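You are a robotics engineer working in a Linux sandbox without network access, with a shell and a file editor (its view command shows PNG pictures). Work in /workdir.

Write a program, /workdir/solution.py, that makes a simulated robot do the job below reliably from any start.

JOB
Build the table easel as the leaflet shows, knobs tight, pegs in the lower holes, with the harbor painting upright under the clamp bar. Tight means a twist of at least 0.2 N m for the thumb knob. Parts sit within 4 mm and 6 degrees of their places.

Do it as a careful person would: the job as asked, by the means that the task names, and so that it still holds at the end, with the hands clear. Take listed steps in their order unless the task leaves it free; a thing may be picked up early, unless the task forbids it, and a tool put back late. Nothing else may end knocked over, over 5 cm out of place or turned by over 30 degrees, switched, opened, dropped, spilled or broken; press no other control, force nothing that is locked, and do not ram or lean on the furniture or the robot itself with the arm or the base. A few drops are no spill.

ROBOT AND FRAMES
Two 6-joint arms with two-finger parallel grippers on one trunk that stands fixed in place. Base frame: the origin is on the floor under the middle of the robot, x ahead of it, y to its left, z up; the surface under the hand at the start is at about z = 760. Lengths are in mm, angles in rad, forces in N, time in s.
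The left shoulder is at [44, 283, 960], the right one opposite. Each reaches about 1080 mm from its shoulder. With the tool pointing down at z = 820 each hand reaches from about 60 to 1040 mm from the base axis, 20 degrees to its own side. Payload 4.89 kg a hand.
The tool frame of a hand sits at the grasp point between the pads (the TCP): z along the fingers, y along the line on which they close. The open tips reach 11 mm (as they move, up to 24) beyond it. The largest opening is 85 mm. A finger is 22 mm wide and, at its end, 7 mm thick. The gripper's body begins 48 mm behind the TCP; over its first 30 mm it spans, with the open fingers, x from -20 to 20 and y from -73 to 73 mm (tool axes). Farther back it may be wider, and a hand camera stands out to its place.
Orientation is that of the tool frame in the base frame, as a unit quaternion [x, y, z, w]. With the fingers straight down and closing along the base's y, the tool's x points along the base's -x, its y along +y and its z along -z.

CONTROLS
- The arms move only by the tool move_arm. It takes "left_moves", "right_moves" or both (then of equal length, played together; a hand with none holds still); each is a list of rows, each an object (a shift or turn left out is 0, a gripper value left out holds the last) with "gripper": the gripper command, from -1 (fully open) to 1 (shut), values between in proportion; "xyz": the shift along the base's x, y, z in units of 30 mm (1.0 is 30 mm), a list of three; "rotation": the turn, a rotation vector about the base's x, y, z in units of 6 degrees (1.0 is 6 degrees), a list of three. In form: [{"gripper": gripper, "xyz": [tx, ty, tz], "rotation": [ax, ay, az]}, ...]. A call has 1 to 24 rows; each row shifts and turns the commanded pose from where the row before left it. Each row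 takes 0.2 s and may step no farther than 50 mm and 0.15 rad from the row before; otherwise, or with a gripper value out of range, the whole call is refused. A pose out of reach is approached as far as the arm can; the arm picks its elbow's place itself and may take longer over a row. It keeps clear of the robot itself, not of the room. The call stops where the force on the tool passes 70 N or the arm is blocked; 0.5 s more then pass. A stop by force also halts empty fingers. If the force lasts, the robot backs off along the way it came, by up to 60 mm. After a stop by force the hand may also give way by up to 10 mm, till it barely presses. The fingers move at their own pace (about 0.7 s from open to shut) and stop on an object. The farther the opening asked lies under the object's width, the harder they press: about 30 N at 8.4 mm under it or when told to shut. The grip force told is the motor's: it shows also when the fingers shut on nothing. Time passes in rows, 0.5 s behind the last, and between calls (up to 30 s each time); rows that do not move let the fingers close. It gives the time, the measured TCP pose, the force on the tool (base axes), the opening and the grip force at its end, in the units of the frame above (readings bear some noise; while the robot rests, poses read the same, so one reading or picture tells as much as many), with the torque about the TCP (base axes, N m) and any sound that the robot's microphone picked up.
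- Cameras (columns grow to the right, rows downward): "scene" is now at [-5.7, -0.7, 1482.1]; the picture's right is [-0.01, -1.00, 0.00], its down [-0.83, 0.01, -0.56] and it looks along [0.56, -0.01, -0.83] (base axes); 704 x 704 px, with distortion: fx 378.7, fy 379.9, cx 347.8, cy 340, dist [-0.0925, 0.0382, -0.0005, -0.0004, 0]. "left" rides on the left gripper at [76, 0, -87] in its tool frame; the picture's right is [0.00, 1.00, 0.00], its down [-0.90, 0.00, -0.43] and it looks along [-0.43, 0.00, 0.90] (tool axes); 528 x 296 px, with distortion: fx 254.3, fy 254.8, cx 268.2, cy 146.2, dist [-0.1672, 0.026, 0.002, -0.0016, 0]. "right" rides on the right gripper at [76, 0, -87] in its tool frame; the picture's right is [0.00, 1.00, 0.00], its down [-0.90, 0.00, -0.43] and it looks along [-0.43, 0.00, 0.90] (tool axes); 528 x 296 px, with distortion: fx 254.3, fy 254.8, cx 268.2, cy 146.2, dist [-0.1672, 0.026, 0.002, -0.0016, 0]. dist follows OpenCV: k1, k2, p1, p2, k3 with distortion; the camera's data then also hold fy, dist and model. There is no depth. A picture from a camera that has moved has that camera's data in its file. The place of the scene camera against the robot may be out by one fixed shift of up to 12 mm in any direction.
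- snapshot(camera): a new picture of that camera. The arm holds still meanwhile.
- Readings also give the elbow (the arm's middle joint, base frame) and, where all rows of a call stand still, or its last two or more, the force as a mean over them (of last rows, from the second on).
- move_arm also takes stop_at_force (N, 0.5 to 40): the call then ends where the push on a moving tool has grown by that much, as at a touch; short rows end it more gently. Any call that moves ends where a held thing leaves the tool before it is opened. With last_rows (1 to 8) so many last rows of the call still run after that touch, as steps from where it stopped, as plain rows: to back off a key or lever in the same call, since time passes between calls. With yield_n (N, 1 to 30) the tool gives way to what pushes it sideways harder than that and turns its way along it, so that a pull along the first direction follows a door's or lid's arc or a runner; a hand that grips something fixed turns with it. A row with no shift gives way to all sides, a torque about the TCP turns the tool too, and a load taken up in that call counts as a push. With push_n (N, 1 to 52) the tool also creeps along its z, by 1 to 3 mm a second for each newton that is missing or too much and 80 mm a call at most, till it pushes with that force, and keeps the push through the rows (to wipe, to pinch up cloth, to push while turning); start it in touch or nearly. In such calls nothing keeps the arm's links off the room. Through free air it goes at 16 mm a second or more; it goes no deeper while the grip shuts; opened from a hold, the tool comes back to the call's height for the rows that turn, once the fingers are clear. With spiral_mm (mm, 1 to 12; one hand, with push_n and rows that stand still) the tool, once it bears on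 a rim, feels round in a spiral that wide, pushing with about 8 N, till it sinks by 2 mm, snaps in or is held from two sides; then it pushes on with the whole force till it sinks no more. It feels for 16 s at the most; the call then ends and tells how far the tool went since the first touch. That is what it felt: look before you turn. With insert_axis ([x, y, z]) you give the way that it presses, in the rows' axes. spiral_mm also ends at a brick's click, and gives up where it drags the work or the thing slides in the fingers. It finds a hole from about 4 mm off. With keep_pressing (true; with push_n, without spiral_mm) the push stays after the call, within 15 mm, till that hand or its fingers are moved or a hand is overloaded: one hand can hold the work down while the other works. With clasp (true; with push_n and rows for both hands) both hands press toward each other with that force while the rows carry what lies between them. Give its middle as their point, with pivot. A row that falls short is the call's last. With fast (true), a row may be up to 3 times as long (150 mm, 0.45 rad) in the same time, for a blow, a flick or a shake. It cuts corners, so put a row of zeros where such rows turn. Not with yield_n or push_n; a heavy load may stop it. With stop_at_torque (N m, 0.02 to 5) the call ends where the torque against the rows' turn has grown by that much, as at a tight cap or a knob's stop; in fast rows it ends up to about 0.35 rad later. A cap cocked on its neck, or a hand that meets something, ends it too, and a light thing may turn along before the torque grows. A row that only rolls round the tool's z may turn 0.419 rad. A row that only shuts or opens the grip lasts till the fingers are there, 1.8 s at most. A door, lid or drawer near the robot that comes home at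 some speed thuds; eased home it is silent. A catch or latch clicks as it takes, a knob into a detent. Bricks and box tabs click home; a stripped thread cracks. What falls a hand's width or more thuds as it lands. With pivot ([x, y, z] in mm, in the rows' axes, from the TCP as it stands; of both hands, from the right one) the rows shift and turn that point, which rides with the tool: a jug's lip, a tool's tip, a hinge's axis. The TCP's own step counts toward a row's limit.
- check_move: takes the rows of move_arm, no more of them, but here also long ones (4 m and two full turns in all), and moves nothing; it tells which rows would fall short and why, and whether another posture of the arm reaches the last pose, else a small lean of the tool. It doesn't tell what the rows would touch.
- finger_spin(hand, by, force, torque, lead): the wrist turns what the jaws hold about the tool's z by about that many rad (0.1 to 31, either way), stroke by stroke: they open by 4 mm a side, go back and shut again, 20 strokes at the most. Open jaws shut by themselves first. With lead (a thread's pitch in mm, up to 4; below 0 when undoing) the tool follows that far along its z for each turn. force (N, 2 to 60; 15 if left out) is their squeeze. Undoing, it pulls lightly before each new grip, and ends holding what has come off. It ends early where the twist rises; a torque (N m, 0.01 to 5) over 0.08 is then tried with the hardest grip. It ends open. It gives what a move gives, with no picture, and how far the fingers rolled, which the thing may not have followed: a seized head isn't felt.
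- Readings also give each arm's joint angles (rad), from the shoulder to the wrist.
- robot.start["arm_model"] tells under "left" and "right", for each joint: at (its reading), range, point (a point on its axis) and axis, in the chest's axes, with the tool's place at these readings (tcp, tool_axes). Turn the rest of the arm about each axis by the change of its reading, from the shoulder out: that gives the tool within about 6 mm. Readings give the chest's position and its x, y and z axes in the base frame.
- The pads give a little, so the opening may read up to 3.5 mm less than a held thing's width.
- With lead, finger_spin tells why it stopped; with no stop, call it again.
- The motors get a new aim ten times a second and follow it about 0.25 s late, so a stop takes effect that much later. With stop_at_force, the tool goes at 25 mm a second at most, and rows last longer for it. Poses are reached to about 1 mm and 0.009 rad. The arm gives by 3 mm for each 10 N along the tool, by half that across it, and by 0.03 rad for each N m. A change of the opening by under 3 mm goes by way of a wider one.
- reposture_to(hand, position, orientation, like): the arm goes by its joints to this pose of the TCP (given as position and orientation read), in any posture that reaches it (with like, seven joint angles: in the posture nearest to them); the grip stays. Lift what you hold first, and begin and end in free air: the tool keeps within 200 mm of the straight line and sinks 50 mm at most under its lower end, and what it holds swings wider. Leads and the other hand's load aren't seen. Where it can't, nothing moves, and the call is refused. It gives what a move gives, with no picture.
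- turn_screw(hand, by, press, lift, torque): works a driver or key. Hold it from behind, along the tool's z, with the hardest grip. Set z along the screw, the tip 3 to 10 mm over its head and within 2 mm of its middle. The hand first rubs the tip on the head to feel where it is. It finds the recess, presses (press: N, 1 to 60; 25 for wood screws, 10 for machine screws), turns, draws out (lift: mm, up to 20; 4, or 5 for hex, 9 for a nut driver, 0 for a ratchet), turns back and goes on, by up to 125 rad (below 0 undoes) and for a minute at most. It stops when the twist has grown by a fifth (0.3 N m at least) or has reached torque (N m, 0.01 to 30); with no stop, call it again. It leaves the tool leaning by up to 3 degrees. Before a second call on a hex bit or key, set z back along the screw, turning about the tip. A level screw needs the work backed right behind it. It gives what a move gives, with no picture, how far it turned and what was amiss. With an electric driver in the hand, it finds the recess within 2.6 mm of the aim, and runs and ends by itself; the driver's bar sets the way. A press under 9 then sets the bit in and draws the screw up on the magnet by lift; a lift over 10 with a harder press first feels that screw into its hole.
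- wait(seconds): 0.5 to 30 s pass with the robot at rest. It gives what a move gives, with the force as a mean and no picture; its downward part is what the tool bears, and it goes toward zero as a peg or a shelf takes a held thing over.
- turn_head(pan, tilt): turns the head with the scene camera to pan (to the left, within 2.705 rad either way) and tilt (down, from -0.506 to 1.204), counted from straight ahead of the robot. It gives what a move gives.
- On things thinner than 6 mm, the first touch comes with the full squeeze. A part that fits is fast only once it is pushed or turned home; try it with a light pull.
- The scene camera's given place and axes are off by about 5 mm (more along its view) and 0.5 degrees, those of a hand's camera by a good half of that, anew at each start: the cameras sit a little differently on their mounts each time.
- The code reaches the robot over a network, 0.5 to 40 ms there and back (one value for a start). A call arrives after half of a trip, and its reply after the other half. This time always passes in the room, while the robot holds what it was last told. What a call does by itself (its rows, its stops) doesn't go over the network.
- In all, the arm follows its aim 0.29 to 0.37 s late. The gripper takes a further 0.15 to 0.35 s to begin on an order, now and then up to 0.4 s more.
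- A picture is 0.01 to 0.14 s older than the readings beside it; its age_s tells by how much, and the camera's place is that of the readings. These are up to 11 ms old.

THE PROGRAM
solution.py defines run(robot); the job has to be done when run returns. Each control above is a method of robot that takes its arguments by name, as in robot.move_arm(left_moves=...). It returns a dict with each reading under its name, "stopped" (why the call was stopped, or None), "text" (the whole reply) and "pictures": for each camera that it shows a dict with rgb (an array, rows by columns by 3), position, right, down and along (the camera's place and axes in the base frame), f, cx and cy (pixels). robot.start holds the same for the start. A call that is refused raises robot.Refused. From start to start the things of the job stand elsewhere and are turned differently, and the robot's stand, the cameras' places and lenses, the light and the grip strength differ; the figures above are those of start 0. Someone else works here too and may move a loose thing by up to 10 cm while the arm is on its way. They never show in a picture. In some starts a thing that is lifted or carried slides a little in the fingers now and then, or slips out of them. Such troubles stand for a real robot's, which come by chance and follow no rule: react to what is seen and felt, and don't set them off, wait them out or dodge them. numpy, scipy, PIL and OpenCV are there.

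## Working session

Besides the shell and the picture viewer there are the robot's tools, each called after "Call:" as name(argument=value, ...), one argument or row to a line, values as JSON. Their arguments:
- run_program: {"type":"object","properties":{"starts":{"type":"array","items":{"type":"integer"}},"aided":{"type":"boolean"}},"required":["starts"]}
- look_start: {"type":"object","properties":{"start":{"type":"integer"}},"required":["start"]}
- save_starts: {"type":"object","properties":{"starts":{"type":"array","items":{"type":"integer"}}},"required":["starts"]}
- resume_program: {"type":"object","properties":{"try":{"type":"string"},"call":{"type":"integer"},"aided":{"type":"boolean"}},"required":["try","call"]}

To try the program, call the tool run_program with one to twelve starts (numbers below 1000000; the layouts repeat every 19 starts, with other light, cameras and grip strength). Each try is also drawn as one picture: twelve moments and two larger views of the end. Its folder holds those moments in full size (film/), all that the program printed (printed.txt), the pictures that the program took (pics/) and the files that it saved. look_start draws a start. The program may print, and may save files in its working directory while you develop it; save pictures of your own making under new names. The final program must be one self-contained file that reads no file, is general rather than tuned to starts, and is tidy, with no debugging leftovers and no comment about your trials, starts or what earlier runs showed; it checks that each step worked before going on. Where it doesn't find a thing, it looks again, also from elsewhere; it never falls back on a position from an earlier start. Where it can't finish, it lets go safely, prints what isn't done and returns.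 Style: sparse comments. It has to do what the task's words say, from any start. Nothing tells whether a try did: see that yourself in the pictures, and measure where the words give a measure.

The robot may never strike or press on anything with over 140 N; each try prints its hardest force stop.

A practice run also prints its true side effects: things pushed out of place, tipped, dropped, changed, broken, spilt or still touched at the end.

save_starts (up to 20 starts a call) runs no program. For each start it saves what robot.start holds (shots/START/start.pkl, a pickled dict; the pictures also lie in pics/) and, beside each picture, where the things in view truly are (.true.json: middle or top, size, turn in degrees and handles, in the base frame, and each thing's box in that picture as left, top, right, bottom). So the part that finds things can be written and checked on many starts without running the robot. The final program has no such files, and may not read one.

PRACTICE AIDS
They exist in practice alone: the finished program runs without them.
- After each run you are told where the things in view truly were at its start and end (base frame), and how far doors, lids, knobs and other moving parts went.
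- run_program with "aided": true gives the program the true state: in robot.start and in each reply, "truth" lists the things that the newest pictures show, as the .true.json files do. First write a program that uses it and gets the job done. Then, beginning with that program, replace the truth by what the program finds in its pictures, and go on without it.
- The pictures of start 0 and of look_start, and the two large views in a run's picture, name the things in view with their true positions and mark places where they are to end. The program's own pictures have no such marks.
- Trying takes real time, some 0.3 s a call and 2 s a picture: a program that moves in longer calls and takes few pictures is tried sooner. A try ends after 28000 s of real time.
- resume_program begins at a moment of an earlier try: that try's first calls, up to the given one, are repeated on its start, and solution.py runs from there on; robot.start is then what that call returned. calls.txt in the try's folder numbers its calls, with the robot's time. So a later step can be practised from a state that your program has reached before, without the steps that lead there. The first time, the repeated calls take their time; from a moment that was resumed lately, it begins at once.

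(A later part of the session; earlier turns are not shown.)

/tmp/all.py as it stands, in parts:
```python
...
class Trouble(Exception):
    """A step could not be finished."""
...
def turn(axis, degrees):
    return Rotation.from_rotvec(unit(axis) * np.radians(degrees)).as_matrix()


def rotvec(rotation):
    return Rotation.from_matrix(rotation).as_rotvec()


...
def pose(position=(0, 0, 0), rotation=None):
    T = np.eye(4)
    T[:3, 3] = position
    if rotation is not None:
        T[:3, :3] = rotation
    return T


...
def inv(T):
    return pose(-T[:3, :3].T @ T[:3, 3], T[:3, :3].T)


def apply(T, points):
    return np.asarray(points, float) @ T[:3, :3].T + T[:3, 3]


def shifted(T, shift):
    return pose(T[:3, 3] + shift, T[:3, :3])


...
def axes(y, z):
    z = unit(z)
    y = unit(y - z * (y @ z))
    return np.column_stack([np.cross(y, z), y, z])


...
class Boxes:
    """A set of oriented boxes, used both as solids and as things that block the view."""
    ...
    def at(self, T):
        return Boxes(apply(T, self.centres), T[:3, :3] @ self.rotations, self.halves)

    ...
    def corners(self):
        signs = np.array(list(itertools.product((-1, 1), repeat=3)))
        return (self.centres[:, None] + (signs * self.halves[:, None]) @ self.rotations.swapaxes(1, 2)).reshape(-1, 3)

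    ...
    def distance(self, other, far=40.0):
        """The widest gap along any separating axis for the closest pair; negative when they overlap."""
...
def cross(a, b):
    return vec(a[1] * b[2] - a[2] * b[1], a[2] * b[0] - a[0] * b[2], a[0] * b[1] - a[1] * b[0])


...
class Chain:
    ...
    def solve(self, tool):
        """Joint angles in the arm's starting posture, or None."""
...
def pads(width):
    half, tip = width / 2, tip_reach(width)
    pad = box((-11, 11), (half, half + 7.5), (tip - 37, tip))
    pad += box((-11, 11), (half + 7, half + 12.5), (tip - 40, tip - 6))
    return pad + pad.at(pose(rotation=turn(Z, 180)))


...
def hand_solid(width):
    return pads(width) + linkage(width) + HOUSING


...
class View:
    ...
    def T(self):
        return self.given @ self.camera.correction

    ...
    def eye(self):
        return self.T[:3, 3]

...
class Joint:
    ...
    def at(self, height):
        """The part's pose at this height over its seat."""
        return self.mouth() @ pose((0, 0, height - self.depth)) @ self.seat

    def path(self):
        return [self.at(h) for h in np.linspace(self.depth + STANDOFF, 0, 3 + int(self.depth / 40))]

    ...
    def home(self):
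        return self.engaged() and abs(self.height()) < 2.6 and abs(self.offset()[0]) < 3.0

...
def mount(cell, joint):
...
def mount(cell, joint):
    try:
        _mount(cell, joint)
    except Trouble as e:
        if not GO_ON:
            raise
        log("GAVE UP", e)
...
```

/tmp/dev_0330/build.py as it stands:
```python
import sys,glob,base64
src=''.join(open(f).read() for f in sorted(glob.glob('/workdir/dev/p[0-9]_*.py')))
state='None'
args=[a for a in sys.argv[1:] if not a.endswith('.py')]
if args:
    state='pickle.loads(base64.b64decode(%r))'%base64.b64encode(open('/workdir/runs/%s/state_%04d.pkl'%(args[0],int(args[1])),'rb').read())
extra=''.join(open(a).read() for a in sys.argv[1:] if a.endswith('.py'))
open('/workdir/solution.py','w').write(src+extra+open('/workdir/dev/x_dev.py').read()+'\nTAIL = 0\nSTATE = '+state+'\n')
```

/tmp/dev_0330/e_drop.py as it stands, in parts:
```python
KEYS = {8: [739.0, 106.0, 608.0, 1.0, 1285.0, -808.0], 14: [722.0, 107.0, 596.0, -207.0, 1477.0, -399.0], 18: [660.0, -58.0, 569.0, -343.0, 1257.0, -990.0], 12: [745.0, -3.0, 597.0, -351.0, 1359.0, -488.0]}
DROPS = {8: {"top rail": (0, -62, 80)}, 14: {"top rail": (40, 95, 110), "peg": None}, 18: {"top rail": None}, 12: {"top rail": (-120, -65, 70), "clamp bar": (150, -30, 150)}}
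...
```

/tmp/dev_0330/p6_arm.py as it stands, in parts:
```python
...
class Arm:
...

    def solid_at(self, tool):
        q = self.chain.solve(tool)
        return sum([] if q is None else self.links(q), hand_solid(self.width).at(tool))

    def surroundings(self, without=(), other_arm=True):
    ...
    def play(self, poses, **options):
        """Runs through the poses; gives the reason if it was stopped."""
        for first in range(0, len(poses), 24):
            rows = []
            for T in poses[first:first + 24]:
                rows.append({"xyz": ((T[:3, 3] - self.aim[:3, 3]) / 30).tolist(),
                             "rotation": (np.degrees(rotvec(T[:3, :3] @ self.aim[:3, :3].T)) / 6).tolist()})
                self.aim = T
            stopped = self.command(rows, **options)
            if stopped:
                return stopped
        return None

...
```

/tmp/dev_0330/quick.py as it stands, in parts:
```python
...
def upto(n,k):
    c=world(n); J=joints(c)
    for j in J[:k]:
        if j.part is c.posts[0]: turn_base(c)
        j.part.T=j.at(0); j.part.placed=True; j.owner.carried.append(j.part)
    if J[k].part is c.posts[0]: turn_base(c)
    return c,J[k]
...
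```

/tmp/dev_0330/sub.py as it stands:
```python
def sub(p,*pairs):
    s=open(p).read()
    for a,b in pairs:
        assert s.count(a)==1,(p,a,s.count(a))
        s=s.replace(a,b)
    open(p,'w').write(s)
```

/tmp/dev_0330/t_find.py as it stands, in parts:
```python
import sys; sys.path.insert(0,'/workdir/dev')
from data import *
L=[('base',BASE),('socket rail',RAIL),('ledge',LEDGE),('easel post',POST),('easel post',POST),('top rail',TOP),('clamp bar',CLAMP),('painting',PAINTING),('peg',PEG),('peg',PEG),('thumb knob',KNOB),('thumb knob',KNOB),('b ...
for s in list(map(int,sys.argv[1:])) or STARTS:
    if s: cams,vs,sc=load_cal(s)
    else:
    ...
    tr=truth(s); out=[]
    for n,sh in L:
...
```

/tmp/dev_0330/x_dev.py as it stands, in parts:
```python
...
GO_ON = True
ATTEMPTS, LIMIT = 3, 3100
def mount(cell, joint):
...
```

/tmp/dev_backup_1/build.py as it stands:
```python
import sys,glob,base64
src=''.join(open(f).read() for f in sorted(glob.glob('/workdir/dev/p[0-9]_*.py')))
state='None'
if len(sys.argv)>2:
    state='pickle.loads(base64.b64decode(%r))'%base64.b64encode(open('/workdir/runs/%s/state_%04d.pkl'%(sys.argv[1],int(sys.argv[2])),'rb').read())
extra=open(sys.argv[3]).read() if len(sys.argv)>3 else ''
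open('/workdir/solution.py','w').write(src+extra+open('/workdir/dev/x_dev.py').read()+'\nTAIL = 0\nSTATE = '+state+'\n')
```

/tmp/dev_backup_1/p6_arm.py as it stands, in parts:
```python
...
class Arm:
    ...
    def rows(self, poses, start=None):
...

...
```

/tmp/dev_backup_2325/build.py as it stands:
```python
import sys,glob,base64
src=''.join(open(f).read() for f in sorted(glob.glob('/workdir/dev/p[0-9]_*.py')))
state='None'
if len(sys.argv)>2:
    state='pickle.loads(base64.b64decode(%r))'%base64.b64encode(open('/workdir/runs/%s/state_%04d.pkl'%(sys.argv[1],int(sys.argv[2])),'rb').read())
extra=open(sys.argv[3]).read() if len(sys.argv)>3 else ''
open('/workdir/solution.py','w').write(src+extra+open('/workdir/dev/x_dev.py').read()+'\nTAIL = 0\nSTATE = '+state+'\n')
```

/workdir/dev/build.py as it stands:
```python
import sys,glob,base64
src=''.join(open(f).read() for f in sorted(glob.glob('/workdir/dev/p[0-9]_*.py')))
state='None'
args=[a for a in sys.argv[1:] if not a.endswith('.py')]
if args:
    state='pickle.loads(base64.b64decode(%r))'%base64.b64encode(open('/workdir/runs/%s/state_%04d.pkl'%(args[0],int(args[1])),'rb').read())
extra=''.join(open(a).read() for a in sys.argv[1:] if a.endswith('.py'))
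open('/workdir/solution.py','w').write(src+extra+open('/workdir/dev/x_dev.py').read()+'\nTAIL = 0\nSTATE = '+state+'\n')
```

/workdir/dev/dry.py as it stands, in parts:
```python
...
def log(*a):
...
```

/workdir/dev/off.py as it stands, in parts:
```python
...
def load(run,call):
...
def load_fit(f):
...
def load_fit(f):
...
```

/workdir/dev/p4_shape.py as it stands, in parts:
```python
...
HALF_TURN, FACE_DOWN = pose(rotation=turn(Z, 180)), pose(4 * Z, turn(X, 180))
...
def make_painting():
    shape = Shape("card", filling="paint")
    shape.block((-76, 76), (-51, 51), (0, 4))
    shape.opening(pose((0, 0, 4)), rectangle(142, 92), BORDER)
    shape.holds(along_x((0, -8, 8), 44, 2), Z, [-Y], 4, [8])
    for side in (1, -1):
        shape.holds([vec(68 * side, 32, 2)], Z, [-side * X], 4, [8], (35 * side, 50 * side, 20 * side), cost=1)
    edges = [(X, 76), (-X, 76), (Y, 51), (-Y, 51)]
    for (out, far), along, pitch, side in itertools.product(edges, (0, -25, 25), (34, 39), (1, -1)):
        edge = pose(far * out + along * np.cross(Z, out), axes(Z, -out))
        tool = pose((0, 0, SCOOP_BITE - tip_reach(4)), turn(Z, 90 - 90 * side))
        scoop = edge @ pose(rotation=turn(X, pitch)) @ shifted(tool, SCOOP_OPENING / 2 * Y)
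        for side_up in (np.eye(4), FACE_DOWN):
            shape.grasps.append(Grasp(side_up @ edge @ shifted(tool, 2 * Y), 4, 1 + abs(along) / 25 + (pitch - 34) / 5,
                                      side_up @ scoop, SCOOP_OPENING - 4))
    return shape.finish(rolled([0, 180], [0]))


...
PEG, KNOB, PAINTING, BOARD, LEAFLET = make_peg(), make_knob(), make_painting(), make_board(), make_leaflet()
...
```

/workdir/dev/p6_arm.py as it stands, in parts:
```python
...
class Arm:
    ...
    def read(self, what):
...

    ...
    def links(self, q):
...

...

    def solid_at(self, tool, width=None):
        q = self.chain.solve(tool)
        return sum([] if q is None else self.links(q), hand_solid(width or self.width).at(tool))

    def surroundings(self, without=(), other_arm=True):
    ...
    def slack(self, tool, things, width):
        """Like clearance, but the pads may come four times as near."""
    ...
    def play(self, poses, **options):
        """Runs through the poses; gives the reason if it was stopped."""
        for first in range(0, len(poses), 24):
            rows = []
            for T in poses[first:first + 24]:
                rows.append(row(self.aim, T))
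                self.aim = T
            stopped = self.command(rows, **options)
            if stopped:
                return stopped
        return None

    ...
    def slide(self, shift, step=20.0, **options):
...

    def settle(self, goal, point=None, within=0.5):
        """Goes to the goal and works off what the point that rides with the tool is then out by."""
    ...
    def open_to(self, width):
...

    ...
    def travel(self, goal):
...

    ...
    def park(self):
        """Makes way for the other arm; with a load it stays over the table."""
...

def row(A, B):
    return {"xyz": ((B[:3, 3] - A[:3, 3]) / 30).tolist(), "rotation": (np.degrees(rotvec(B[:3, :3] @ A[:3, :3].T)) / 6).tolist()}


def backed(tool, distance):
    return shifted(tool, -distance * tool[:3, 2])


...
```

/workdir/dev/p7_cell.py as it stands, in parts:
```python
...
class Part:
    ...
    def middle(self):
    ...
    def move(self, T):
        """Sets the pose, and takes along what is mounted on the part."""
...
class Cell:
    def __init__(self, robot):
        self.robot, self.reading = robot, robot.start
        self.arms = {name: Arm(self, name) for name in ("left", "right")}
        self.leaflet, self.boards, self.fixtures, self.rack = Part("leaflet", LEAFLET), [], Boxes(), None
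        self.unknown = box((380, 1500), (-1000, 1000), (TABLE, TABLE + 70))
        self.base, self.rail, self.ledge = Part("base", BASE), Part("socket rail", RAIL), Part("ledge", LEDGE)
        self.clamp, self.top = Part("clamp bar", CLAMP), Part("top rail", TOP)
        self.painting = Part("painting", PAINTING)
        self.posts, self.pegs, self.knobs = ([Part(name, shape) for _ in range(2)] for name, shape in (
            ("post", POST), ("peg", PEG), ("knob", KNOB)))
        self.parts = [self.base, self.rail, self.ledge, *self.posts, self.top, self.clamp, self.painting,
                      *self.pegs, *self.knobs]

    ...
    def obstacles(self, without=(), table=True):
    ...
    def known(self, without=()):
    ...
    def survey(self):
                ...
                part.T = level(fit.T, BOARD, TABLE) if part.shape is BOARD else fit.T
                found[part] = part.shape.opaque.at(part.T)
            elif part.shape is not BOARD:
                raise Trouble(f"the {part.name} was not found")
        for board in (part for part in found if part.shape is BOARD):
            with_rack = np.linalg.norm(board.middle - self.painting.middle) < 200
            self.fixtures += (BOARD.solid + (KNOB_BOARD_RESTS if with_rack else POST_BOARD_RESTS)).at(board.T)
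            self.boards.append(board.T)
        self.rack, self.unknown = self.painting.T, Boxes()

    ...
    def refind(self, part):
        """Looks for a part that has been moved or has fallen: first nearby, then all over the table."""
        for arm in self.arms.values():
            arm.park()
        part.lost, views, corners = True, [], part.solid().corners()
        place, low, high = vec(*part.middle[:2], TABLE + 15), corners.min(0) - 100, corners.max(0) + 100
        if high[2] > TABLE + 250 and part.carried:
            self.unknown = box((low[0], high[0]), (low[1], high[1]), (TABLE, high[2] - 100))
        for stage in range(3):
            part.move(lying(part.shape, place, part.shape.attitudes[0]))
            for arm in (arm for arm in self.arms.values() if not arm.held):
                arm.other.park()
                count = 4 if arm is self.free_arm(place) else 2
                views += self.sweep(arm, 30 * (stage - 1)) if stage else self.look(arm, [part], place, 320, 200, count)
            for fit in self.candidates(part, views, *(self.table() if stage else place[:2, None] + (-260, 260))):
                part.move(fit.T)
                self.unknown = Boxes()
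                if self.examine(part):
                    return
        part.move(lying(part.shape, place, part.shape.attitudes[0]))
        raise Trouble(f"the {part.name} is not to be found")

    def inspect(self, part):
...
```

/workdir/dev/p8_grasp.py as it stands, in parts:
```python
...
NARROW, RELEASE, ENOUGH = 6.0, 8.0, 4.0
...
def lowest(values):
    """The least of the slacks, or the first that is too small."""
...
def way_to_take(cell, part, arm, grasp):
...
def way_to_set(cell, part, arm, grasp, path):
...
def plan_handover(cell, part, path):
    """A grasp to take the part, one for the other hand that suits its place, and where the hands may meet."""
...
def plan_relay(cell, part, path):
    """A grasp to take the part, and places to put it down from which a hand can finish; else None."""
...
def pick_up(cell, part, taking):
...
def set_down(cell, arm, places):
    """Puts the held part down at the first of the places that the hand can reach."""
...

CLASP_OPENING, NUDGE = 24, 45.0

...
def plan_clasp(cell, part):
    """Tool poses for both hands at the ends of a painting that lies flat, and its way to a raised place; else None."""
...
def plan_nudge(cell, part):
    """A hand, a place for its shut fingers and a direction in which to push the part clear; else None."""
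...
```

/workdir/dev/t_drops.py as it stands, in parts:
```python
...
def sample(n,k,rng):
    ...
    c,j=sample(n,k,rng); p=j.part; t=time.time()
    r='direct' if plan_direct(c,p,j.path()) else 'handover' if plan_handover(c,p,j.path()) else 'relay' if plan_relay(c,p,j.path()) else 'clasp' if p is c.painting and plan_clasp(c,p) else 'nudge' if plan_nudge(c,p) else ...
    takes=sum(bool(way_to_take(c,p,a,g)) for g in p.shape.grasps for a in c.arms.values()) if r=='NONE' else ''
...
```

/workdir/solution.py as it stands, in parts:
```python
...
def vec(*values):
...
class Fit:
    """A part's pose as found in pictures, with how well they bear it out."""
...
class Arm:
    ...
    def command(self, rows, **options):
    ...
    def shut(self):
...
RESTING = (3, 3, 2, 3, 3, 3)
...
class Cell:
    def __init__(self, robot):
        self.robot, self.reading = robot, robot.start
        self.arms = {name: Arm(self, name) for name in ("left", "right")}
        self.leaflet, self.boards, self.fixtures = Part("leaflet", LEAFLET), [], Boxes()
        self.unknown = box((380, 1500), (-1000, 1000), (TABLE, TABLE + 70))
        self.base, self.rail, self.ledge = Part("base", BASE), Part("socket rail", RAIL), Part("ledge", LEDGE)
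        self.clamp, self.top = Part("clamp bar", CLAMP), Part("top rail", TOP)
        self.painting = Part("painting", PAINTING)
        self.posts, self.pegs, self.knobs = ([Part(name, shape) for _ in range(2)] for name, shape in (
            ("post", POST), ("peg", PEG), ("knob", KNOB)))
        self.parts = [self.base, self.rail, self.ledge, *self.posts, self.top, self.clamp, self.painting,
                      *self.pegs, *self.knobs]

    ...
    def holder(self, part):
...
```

```bash
cd /workdir && export OMP_NUM_THREADS=1 && cp dev/p8_grasp.py /tmp/p8_with_clasp.py && python - <<'E'
exec(open('dev/sub.py').read())
s=open('dev/p8_grasp.py').read()
a=s.index('CLASP_OPENING, NUDGE = 24, 45.0')
s=s[:a]+'''NUDGE = 45.0


def takeable(cell, part):
    return any(way_to_take(cell, part, arm, grasp) for grasp in part.shape.grasps for arm in cell.arms.values())


def strokes(cell, part):
    """Hands, places for their shut fingers and the directions in which they can push the part from there."""
    solid, things = part.solid(), cell.obstacles(without=[part])
    height = max(solid.corners()[:, 2].min() + 1.5, part.middle[2] - 6)
    leans = [np.eye(3)] + [turn(axis, lean) for lean in (20, 40) for axis in (X, -X, Y, -Y)]
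    inward = apply(cell.leaflet.T, (0, -170, 0))[0] - part.middle[0]
    for way in sorted((turn(Z, yaw) @ X for yaw in range(0, 360, 20)), key=lambda way: abs(inward - NUDGE * way[0])):
        if (abs(inward - NUDGE * way[0]) > max(130, abs(inward))
                or min(solid.at(pose(share * NUDGE * way + 3 * Z)).distance(things) for share in (0.2, 0.6, 1)) < 0):
            continue
        for lean, aside, arm, side in itertools.product(leans, (0, 8, -8), cell.arms.values(), (1, -1)):
            tool = pose(part.middle + aside * np.cross(Z, way), lean @ axes(side * way, -Z))
            tool = shifted(tool, (height - pads(0).at(tool).corners()[:, 2].min()) * Z)
            while (room := hand_solid(0).at(tool).distance(solid)) < 3:
                tool = shifted(tool, (room - 4) * way)
            if lowest(arm.slack(backed(shifted(tool, share * NUDGE * way), back), things + arm.other.parked, 0)
                      for share in (0, 0.5, 1.1) for back in (0, 40)) >= ENOUGH:
                yield arm, tool, way
                break


def nudge(part, arm, tool, way):
    arm.other.park()
    arm.open_to(0)
    arm.travel(backed(tool, 40))
    arm.settle(backed(tool, 15))
    if arm.slide(15 * tool[:3, 2], 1.5, stop_at_force=3.0):
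        arm.slide(Z)
    stopped = arm.slide((NUDGE + 4) * way, 3.0, stop_at_force=6.0)
    log("nudge", part.name, stopped, arm.tool[:3, 3] - tool[:3, 3], arm.read("contact_force"))
    part.move(shifted(part.T, max(0.0, (arm.tool[:3, 3] - tool[:3, 3]) @ way - 4) * way))
    arm.slide(-3 * way)
    arm.slide(-40 * tool[:3, 2], 8.0)


def frees(cell, part, shift):
    here = part.T
    part.move(shifted(here, shift))
    free = takeable(cell, part)
    part.move(here)
    return free


def hindrance(cell, part):
    """A loose neighbour but for which the part could be taken; else None."""
    for other in cell.known([part, cell.base, cell.painting]):
        if other.solid().distance(part.solid(), 120) < 120:
            other.lost = True
            helps = takeable(cell, part)
            other.lost = False
            if helps:
                return other
    return None


def dislodge(cell, part):
    """Changes the lie of a part that cannot be taken as it is, or moves a neighbour out of the way."""
    log("dislodge", part.name, part.T)
    options = list(strokes(cell, part))
    stroke = next((stroke for stroke in options if frees(cell, part, NUDGE * stroke[2])), None)
    if stroke is None and (other := hindrance(cell, part)):
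        cell.inspect(other)
        if plan := plan_relay(cell, other, [other.T]):
            if pick_up(cell, other, plan[0]):
                set_down(cell, plan[0].arm, plan[1])
            return
    if not options:
        raise Trouble(f"the {part.name} cannot be grasped where it lies")
    nudge(part, *(stroke or options[0]))
'''
open('dev/p8_grasp.py','w').write(s)
sub('dev/p6_arm.py',
('''    def solid_at(self, tool, width=None):
        q = self.chain.solve(tool)
        return sum([] if q is None else self.links(q), hand_solid(width or self.width).at(tool))
''','''    def solid_at(self, tool):
        q = self.chain.solve(tool)
        return sum([] if q is None else self.links(q), hand_solid(self.width).at(tool))
'''),
('''                rows.append(row(self.aim, T))
''','''                rows.append({"xyz": ((T[:3, 3] - self.aim[:3, 3]) / 30).tolist(),
                             "rotation": (np.degrees(rotvec(T[:3, :3] @ self.aim[:3, :3].T)) / 6).tolist()})
'''),
('''def row(A, B):
    return {"xyz": ((B[:3, 3] - A[:3, 3]) / 30).tolist(), "rotation": (np.degrees(rotvec(B[:3, :3] @ A[:3, :3].T)) / 6).tolist()}


''',''))
sub('dev/p7_cell.py',('self.leaflet, self.boards, self.fixtures, self.rack = Part("leaflet", LEAFLET), [], Boxes(), None','self.leaflet, self.boards, self.fixtures = Part("leaflet", LEAFLET), [], Boxes()'),
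('self.rack, self.unknown = self.painting.T, Boxes()','self.unknown = Boxes()'))
sub('dev/t_drops.py',("else 'clasp' if p is c.painting and plan_clasp(c,p) else 'nudge' if plan_nudge(c,p) else 'other' if (o:=hindrance(c,p)) and plan_relay(c,o,[o.T]) else 'NONE'",
"else 'nudge' if any(frees(c,p,NUDGE*s[2]) for s in strokes(c,p)) else 'other' if (o:=hindrance(c,p)) and plan_relay(c,o,[o.T]) else 'blind' if list(strokes(c,p)) else 'NONE'"))
E
(timeout 570 python dev/t_drops.py "[335,819,324,610,49,144,142]" > /tmp/d0.txt 2>&1 &  timeout 570 python dev/dry.py 14 15 7 > /tmp/d1.txt 2>&1; wait); cat /tmp/d0.txt /tmp/d1.txt
```

```text
335 6 painting NONE 0 base [195.  31.   3.] leaf [196. -90.  23.] pitch 8 upz 0.99 29s
819 5 painting NONE 0 base [181.  82.   5.] leaf [188. -76.  24.] pitch 8 upz -0.99 6s
324 17 painting NONE 0 base [329. 177. -17.] leaf [308.  56.   4.] pitch 0 upz -1.00 6s
610 16 painting NONE 0 base [314.  70.   1.] leaf [296. -49.  20.] pitch 0 upz 0.98 8s
49 1 painting nudge  base [252.  13.   8.] leaf [ 253. -155.   25.] pitch -8 upz 0.99 6s
144 12 knob nudge  base [118. -99.  -7.] leaf [ 130. -229.   14.] pitch -0 upz -0.00 26s
142 1 peg nudge  base [-53.  47.   7.] leaf [ -52. -121.   24.] pitch 8 upz 0.99 24s
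   handover painting [ 664. -147. 1018.]
   handover clamp bar [ 761. -248.  905.]
14 ok rows 4444 calls 370 cpu 127
   set down base [708.  50. 826.]
   handover painting [672. 197. 903.]
15 ok rows 4251 calls 362 cpu 107
   set down base [707.  51. 826.]
   handover painting [671. 198. 903.]
7 ok rows 4299 calls 366 cpu 113
```

```bash
cd /workdir && export OMP_NUM_THREADS=1 && cat > /tmp/t2.py <<'E'
exec(open('/workdir/dev/t_drops.py').read())
ims=[]
for seed in map(int,sys.argv[1:]):
    rng=np.random.default_rng(seed); k=[0,1,3,5,7,8,9,10,4,2,6][seed%11]; n=int(rng.choice(list(W))); c,j=sample(n,k,rng); p=j.part
    solid,things=p.solid(),c.obstacles(without=[p])
    print(seed,[ (yaw,round(min(solid.at(pose(share*NUDGE*(turn(Z,yaw)@X)+3*Z)).distance(things) for share in (.2,.6,1)))) for yaw in range(0,360,20)])
    print(p.solid().corners()[:,2].round()-760)
    im=np.full((500,700,3),255,np.uint8)
    def dr(B,col):
        for C in B.corners().reshape(-1,8,3):
            uv=np.c_[350-(C[:,1]-p.middle[1])*1.2,200-(C[:,0]-p.middle[0])*1.2].astype(np.int32); cv2.polylines(im,[cv2.convexHull(uv)],True,col,1)
    dr(things,(0,0,0)); dr(solid,(0,0,255)); ims.append(im)
ims+=[ims[0]*0]*(len(ims)%2)
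cv2.imwrite('/tmp/m.png',np.vstack([np.hstack(ims[i:i+2]) for i in range(0,len(ims),2)]))
E
python /tmp/t2.py 335 819 610 324
```

```text
335 [(0, -12), (20, -16), (40, -16), (60, -8), (80, -8), (100, -8), (120, -7), (140, -10), (160, -13), (180, -14), (200, -13), (220, -10), (240, -7), (260, -6), (280, -6), (300, -7), (320, -7), (340, -8)]
[13. 17.  8. 12. 35. 38. 29. 33.]
819 [(0, -18), (20, -19), (40, -15), (60, -7), (80, -3), (100, -3), (120, -5), (140, -6), (160, -10), (180, -11), (200, -10), (220, -5), (240, -4), (260, -4), (280, -4), (300, -4), (320, -4), (340, -13)]
[16. 12. 17. 13. 37. 33. 38. 34.]
610 [(0, -16), (20, -16), (40, -15), (60, -18), (80, -19), (100, -6), (120, -5), (140, -4), (160, -5), (180, -3), (200, 0), (220, -1), (240, -5), (260, -5), (280, -5), (300, -5), (320, -15), (340, -16)]
[ 8. 12. 28. 32.  9. 13. 29. 33.]
324 [(0, -10), (20, -10), (40, -10), (60, -10), (80, -10), (100, -10), (120, -10), (140, -10), (160, -10), (180, -10), (200, -10), (220, -10), (240, -10), (260, -10), (280, -10), (300, -10), (320, -10), (340, -10)]
[4. 0. 4. 0. 4. 0. 4. 0.]
```

View /tmp/m.png

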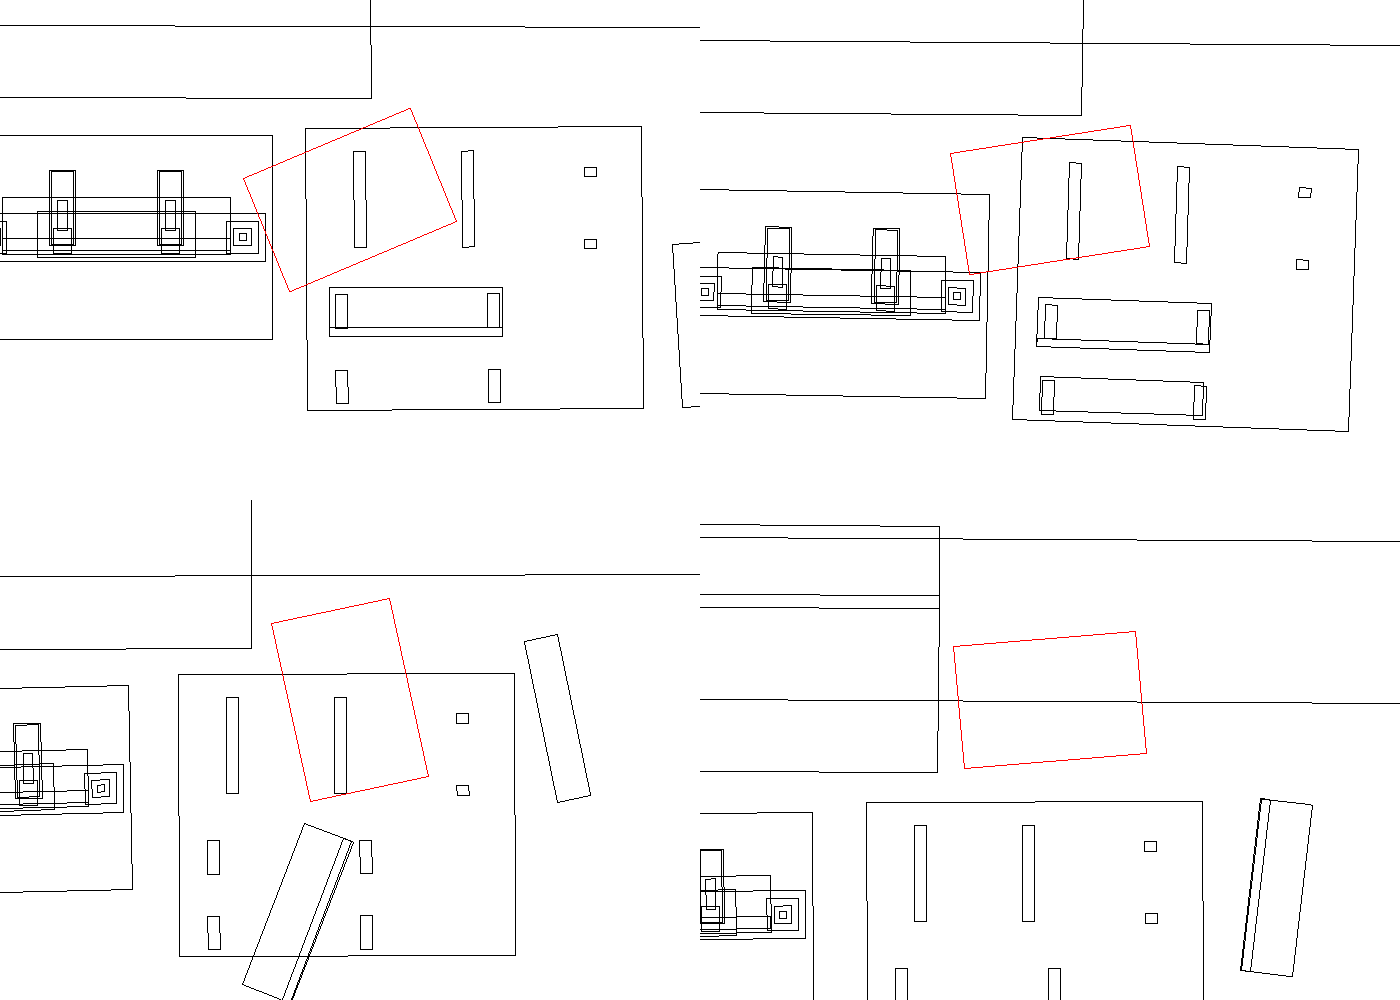

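```bash
cd /workdir && export OMP_NUM_THREADS=1 && python - <<'E'
exec(open('dev/sub.py').read())
sub('dev/p8_grasp.py',
('''    inward = apply(cell.leaflet.T, (0, -170, 0))[0] - part.middle[0]
    for way in sorted((turn(Z, yaw) @ X for yaw in range(0, 360, 20)), key=lambda way: abs(inward - NUDGE * way[0])):
        if (abs(inward - NUDGE * way[0]) > max(130, abs(inward))
                or min(solid.at(pose(share * NUDGE * way + 3 * Z)).distance(things) for share in (0.2, 0.6, 1)) < 0):
            continue
''','''    inward, ways = apply(cell.leaflet.T, (0, -170, 0))[0] - part.middle[0], []
    for way in (turn(Z, yaw) @ X for yaw in range(0, 360, 20)):
        overlap = max(0.0, *(-solid.at(pose(share * NUDGE * way + 2 * Z)).distance(things) for share in (0.2, 0.6, 1)))
        astray = abs(inward - NUDGE * way[0])
        if overlap < 12 and astray < max(120, abs(inward)):
            ways.append((overlap + astray / 15, way))
    for _, way in sorted(ways, key=lambda option: option[0]):
'''))
sub('dev/p4_shape.py',('(0, -25, 25), (34, 39), (1, -1))','(0, -25, 25), (34, 39, 46), (1, -1))'))
E
(timeout 570 python dev/t_drops.py "[335,819,324,610,49,144,142,93,291,709]" > /tmp/d0.txt 2>&1 &  timeout 570 python dev/t_find.py 14 7 13 > /tmp/d1.txt 2>&1; wait); cat /tmp/d0.txt /tmp/d1.txt
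```

```text
335 6 painting nudge  base [195.  31.   3.] leaf [196. -90.  23.] pitch 8 upz 0.99 7s
819 5 painting other  base [181.  82.   5.] leaf [188. -76.  24.] pitch 8 upz -0.99 42s
324 17 painting NONE 0 base [329. 177. -17.] leaf [308.  56.   4.] pitch 0 upz -1.00 29s
610 16 painting handover  base [314.  70.   1.] leaf [296. -49.  20.] pitch 0 upz 0.98 5s
49 1 painting nudge  base [252.  13.   8.] leaf [ 253. -155.   25.] pitch -8 upz 0.99 6s
144 12 knob nudge  base [118. -99.  -7.] leaf [ 130. -229.   14.] pitch -0 upz -0.00 29s
142 1 peg nudge  base [-53.  47.   7.] leaf [ -52. -121.   24.] pitch 8 upz 0.99 22s
93 15 painting handover  base [204.  89.   1.] leaf [205. -79.  20.] pitch 0 upz -1.00 4s
291 1 painting nudge  base [213.  51.   5.] leaf [ 214. -117.   22.] pitch -1 upz 0.99 6s
709 8 painting nudge  base [230. -11.  10.] leaf [ 225. -135.   27.] pitch -3 upz -0.99 5s
14 base 1 0.64 0.59 | rail 2 0.81 0.74 | edge 1 0.77 0.67 | post 0 0.85 0.77 | post 1 0.85 0.63 | rail 1 0.82 0.72 |  bar 1 0.79 0.76 | ting 1 0.65 0.44 | peg 0 0.76 0.70 | peg 1 0.76 0.71 | knob 1 0.81 0.78 | knob 0 0.73 0.66 | oard 2 0.64 0.63 | oard 2 0.59 0.51
7 base 1 0.66 0.63 | rail 1 0.75 0.70 | edge 1 0.77 0.62 | post 2 0.82 0.73 | post 1 0.81 0.80 | rail 1 0.89 0.81 |  bar 2 0.81 0.70 | ting 1 0.67 0.46 | peg 1 0.81 0.77 | peg 1 0.76 0.72 | knob 1 0.84 0.80 | knob 1 0.75 0.65 | oard 2 0.61 0.60 | oard 1 0.53 0.42
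13 base 0 0.61 0.59 | rail 1 0.73 0.65 | edge 1 0.77 0.64 | post 2 0.87 0.71 | post 1 0.79 0.79 | rail 1 0.84 0.76 |  bar 1 0.79 0.68 | ting 1 0.68 0.45 | peg 1 0.78 0.73 | peg 1 0.75 0.71 | knob 1 0.78 0.74 | knob 1 0.72 0.66 | oard 2 0.57 0.55 | oard 1 0.48 0.46
```

```bash
cd /workdir && export OMP_NUM_THREADS=1 && cat > /tmp/t4.py <<'E'
exec(open('/workdir/dev/quick.py').read())
n=int(sys.argv[1]); c,j=upto(n,8); p=j.part; home=p.T
seen=set()
for a in c.arms.values():
  for g in PAINTING.grasps:
    key=(a.name,*g.T[:3,3].round(),*g.T[:3,0].round())
    if g.scoop is None or key in seen or abs(g.cost-2)>.01 and abs(g.cost-1)>.01: continue
    seen.add(key)
    a.held,a.grip,a.held_width=p,inv(g.T),4; p.T=pose(apply(c.leaflet.T,(-a.side*300,-170,150)))
    r='set' if way_to_set(c,p,a,a.grasp,j.path()) else 'ho' if plan_handover(c,p,j.path()) else 'NONE'
    a.held=None
    print(a.name,g.T[:2,3].round(),g.T[:3,0].round()[:2].sum(),r,end=' | ',flush=True)
print()
p.T=home@FACE_DOWN@HALF_TURN
mount(c,j); print('ok')
E
(timeout 500 python /tmp/t4.py 4 > /tmp/a.txt 2>&1 & timeout 500 python /tmp/t4.py 0 > /tmp/b.txt 2>&1; wait); for f in a b; do tr '|' '\n' < /tmp/$f.txt | grep -c "ho\|set"; tr '|' '\n' < /tmp/$f.txt | grep -v " ho\| set" | tr '\n' '|'; echo; done
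```

```text
42
 left [94. -0.] 1.0 NONE | left [94. 25.] 1.0 NONE | left [94. 25.] -1.0 NONE | right [-94.   0.] 1.0 NONE | right [-94.  25.] 1.0 NONE | right [-94.  25.] -1.0 NONE | |   handover painting [ 762. -203.  916.]|ok|
48
 |   handover painting [681. 249. 960.]|ok|
```

```bash
cd /workdir && grep -H "track\|last look" runs/013*/printed.txt runs/015*/printed.txt | awk '{for(i=1;i<=NF;i++) if($i=="sup" && $(i+1)<0.42) print}' | cut -c6-130; grep -H "refind" runs/013*/printed.txt runs/015*/printed.txt | grep -v None | cut -c6-150; cat runs/013_start20/*.json 2>/dev/null | head -c 600; ls runs/013_start20 | grep -v "fit_\|state_"
```

```text
013_start35/printed.txt:[133 289s] last look knob sup 0.41 weak 0.38 len 138 d=[-0.  -0.6  0.1] r=[0.1 0.  0. ]
013_start35/printed.txt:[137 293s] last look knob sup 0.31 weak 0.26 len 169 d=[-0.2 -0.5 -0. ] r=[ 0. -0.  0.]
013_start35/printed.txt:[215 455s] track knob sup 0.25 weak 0.24 len 537 d=[-0.3 -3.6  0.5] r=[-5.7  1.6  0.4]
013_start35/printed.txt:[224 473s] last look knob sup 0.40 weak 0.31 len 169 d=[ 0.1 -0.1 -0. ] r=[-0.1  0.   0. ]
013_start35/printed.txt:[392 980s] track knob sup 0.23 weak 0.20 len 389 d=[-2.6  0.1 -1.2] r=[ 1.1 -4.  -0.1]
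013_start35/printed.txt:[507 1260s] track knob sup 0.00 weak 0.00 len 0 d=[0. 0. 0.] r=[0. 0. 0.]
013_start35/printed.txt:[602 1500s] track knob sup 0.02 weak 0.01 len 616 d=[-0.9  0.8  0.2] r=[-0.3  0.6  0. ]
013_start32/printed.txt:[224 576s] refind knob sup 0.60 weak 0.59 len 464 d=[ 15.5 -94.3  25.1] r=[-178.2    8.7   -2.5]
013_start32/printed.txt:[876 1933s] refind top rail sup 0.72 weak 0.67 len 1157 d=[ 0.1  1.3 11.5] r=[-0.1 -0.1 87.9]
013_start35/printed.txt:[203 415s] refind knob sup 0.67 weak 0.60 len 398 d=[22.9  1.1 35.8] r=[ 40.8 -60.1 -64. ]
013_start35/printed.txt:[382 946s] refind knob sup 0.37 weak 0.28 len 481 d=[-62.5  48.8  24.3] r=[117.6 105.7  31.6]
013_start35/printed.txt:[498 1235s] refind knob sup 0.40 weak 0.34 len 444 d=[-55.9  62.2   4.2] r=[106.7 102.7  40.7]
013_start35/printed.txt:[592 1450s] refind knob sup 0.37 weak 0.33 len 233 d=[-227.8 -171.1   38. ] r=[   3.  -154.   -76.2]
015_start27/printed.txt:    self.refind(part)
015_start27/printed.txt:  File "solution.py", line 1477, in refind
015_start31/printed.txt:[711 1694s] refind clamp bar sup 0.67 weak 0.63 len 1508 d=[-9.4 32.7 34.5] r=[ 75.4 -58.6 -58.4]
015_start31/printed.txt:[892 2132s] refind top rail sup 0.70 weak 0.69 len 891 d=[-53.3 -34.1  20.4] r=[73.3 30.9 54.4]
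015_start37/printed.txt:[536 1369s] refind peg sup 0.76 weak 0.63 len 419 d=[108.5  93.4  -8. ] r=[  2.    0.7 -68.3]
015_start37/printed.txt:[736 1773s] refind ledge sup 0.81 weak 0.76 len 1514 d=[147.5  17.1  18.9] r=[ -48.  -166.7   17.5]
015_start37/printed.txt:[1058 2448s] refind top rail sup 0.79 weak 0.78 len 1597 d=[62.1 -1.9 16.7] r=[125.6 127.4   1.9]
calls.txt
done.txt
film
film.png
pics
printed.txt
solution.py
```

```bash
cd /workdir && export OMP_NUM_THREADS=1 && cat > dev/mk_drop.py <<'E'
import pickle,sys,numpy as np
W=pickle.load(open('/workdir/dev/worlds.pkl','rb'))
plan=eval(open(sys.argv[1]).read())
keys={n:np.r_[W[n][0][:2,3],W[n][5][:2,3],W[n][10][:2,3]+W[n][11][:2,3]].round().tolist() for n in plan}
open('/workdir/dev/e_drop.py','w').write('\nKEYS = %r\nDROPS = %r\n'%(keys,plan)+'''
LAYOUT, TODO, STEPS = [], {}, []
_joints = joints
def joints(cell):
    key = np.r_[cell.base.T[:2, 3], cell.top.T[:2, 3], cell.knobs[0].T[:2, 3] + cell.knobs[1].T[:2, 3]]
    LAYOUT.append(min(KEYS, key=lambda n: np.linalg.norm(key - KEYS[n])))
    log("layout", LAYOUT)
    STEPS[:] = _joints(cell)
    for k, how in DROPS[LAYOUT[0]].items():
        TODO[STEPS[k].part if k >= 0 else cell.base] = list(how)
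    return list(STEPS)
def due(part, *kinds):
    return TODO.get(part) and TODO[part][0] in kinds and TODO[part].pop(0)
def drop(arm, poses=()):
    part, arm.held = arm.held, None
    log("INJECTED DROP", part.name, part.T)
    rows = [{"gripper": float((42.5 - arm.width - 8) / 43.2)}]
    for T in poses:
        rows.append({"xyz": ((T[:3, 3] - arm.aim[:3, 3]) / 30).tolist(), "rotation": (np.degrees(rotvec(T[:3, :3] @ arm.aim[:3, :3].T)) / 6).tolist()})
        arm.aim = T
    arm.command(rows)
    part.move(arm.tool @ arm.grip)
    arm.shut()
    part.lost = True
    raise Trouble("injected")
_play = Arm.play
def play(arm, poses, **options):
    if arm.held and not options and len(poses) > 14 and sys._getframe(1).f_code.co_name == "follow":
        how = due(arm.held, "early", "mid")
        if how:
            k = 9 if how == "early" else max(10, int(0.6 * len(poses)))
            _play(arm, poses[:k])
            drop(arm, poses[k:k + 3])
    return _play(arm, poses, **options)
Arm.play = play
_bring = bring
def bring(cell, joint, arm):
    _bring(cell, joint, arm)
    if due(joint.part, "hover"):
        drop(arm)
    if due(joint.part, "fakeshift"):
        fake_move(cell.base)
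def fake_move(part):
    log("INJECTED MOVE", part.name)
    about = pose(part.middle)
    part.move(about @ pose((-45, 55 * np.sign(part.middle[1]), 0), turn(Z, 18)) @ inv(about) @ part.T)
_take = take
def take(cell, arm, part, grasp):
    if due(part, "moved"):
        log("INJECTED MOVE", part.name)
        part.move(shifted(part.T, vec(-60, -50 * np.sign(part.middle[1]), 6)))
    return _take(cell, arm, part, grasp)
_measure0 = measure
def measure(cell, joint):
    if due(cell.base, "moved"):
        fake_move(cell.base)
    _measure0(cell, joint)
_fetch = fetch
def fetch(cell, part, path):
    if not cell.holder(part) and due(part, "nudge"):
        cell.inspect(part)
        dislodge(cell, part)
    return _fetch(cell, part, path)
_candidates = Cell.candidates
def candidates(self, part, views, x, y):
    log("views", part.name, Fit(part, part.T, views, RESTING, (3,)), part.T)
    return _candidates(self, part, views, x, y)
Cell.candidates = candidates
import sys
''')
E
cat > /tmp/planA <<'E'
{14:{0:['early'],4:['hover'],7:['hover'],8:['early'],10:['nudge']},
 15:{1:['early'],3:['early'],5:['early'],8:['hover'],9:['hover']},
 7:{-1:['moved'],6:['mid'],7:['mid'],8:['mid'],10:['hover']},
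 6:{0:['hover'],2:['hover'],3:['moved'],4:['mid'],8:['nudge','early'],9:['early']}}
E
python dev/mk_drop.py /tmp/planA && sed -i 's/^ATTEMPTS, LIMIT = 3, 3100/ATTEMPTS, LIMIT = 4, 3700/' dev/x_dev.py && python dev/build.py dev/e_drop.py && python -m pyflakes solution.py 2>/dev/null | head; python - <<'E'
ns={}; exec(open('/workdir/solution.py').read(),ns); print('loads')
E
cat > /tmp/t5.py <<'E'
exec(open('/workdir/dev/off.py').read())
# exercise candidates() on saved refind views
for f in ['015_start27/fit_0867_views_7.pkl','015_start37/fit_0536_views_8.pkl','015_start31/fit_0892_views_5.pkl']:
    p,vs,a=load_fit('/workdir/runs/'+f); place=apply(a[0],p.shape.middle)
    for v in vs: v.things.pop(p,None)
    t=time.time()
    for fit in Cell.candidates(None,p,vs,*(place[:2,None]+(-260,260))): print(' ->',apply(fit.T,p.shape.middle),fit.merit,time.time()-t)
E
python /tmp/t5.py
```

```text
loads
[0 0s] refind painting None [ 779.9 -137.5  772.3] r=[ 1.8 -0.5 -0.4] None
[0 0s] refind painting None [ 779.9 -137.5  772.3] r=[ 1.8 -0.5 -0.4] None
[0 0s] refind painting sup 0.78 weak 0.76 len 1309 d=[ 7.7 33.8 11.9] r=[ 123.7 -126.5    0.9] 631.64
 -> [ 787.71 -104.2   783.36] 631.6354770775588 37.0936541557312
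[0 0s] refind painting None [ 779.9 -137.5  772.3] r=[ 1.8 -0.5 -0.4] None
[0 0s] refind painting None [ 779.9 -137.5  772.3] r=[ 1.8 -0.5 -0.4] None
[0 0s] refind painting None [ 779.9 -137.5  772.3] r=[ 1.8 -0.5 -0.4] None
[0 0s] refind peg sup 0.76 weak 0.63 len 419 d=[107.9  93.6  -7.8] r=[  3.1   2.3 -68.2] 191.18
[0 0s] refind peg None [646.6 -98.5 774.9] r=[-0.1 -0.1 89.9] None
 -> [552.15  12.37 767.01] 191.1791139663206 4.6964192390441895
[0 0s] refind peg None [646.6 -98.5 774.9] r=[-0.1 -0.1 89.9] None
[0 0s] refind peg None [646.6 -98.5 774.9] r=[-0.1 -0.1 89.9] None
[0 0s] refind top sup 0.71 weak 0.70 len 875 d=[-53.9 -33.7  17.6] r=[75.1 30.3 57.3] 357.40
[0 0s] refind top sup 0.70 weak 0.70 len 877 d=[-53.9 -33.7  17.6] r=[75.  30.3 57.3] 355.16
[0 0s] refind top sup 0.70 weak 0.70 len 875 d=[-53.9 -33.7  17.6] r=[-33.1  82.  -92.3] 356.68
 -> [633.35  77.01 787.08] 357.40404464740556 27.36718487739563
[0 0s] refind top None [679.2 114.4 764.6] r=[-2.6  0.8 -1.7] None
[0 0s] refind top sup 0.44 weak 0.40 len 456 d=[-215.1  137.2   42. ] r=[30.4 12.1 16.9] 62.14
[0 0s] refind top None [679.2 114.4 764.6] r=[-2.6  0.8 -1.7] None
 -> [471.82 254.95 812.44] 62.14027757902669 49.12140130996704
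```

```bash
cd /workdir; cp /tmp/planA dev/planA; rm -rf /tmp/dev_0445; cp -r dev /tmp/dev_0445
```

```text
(no output)
```

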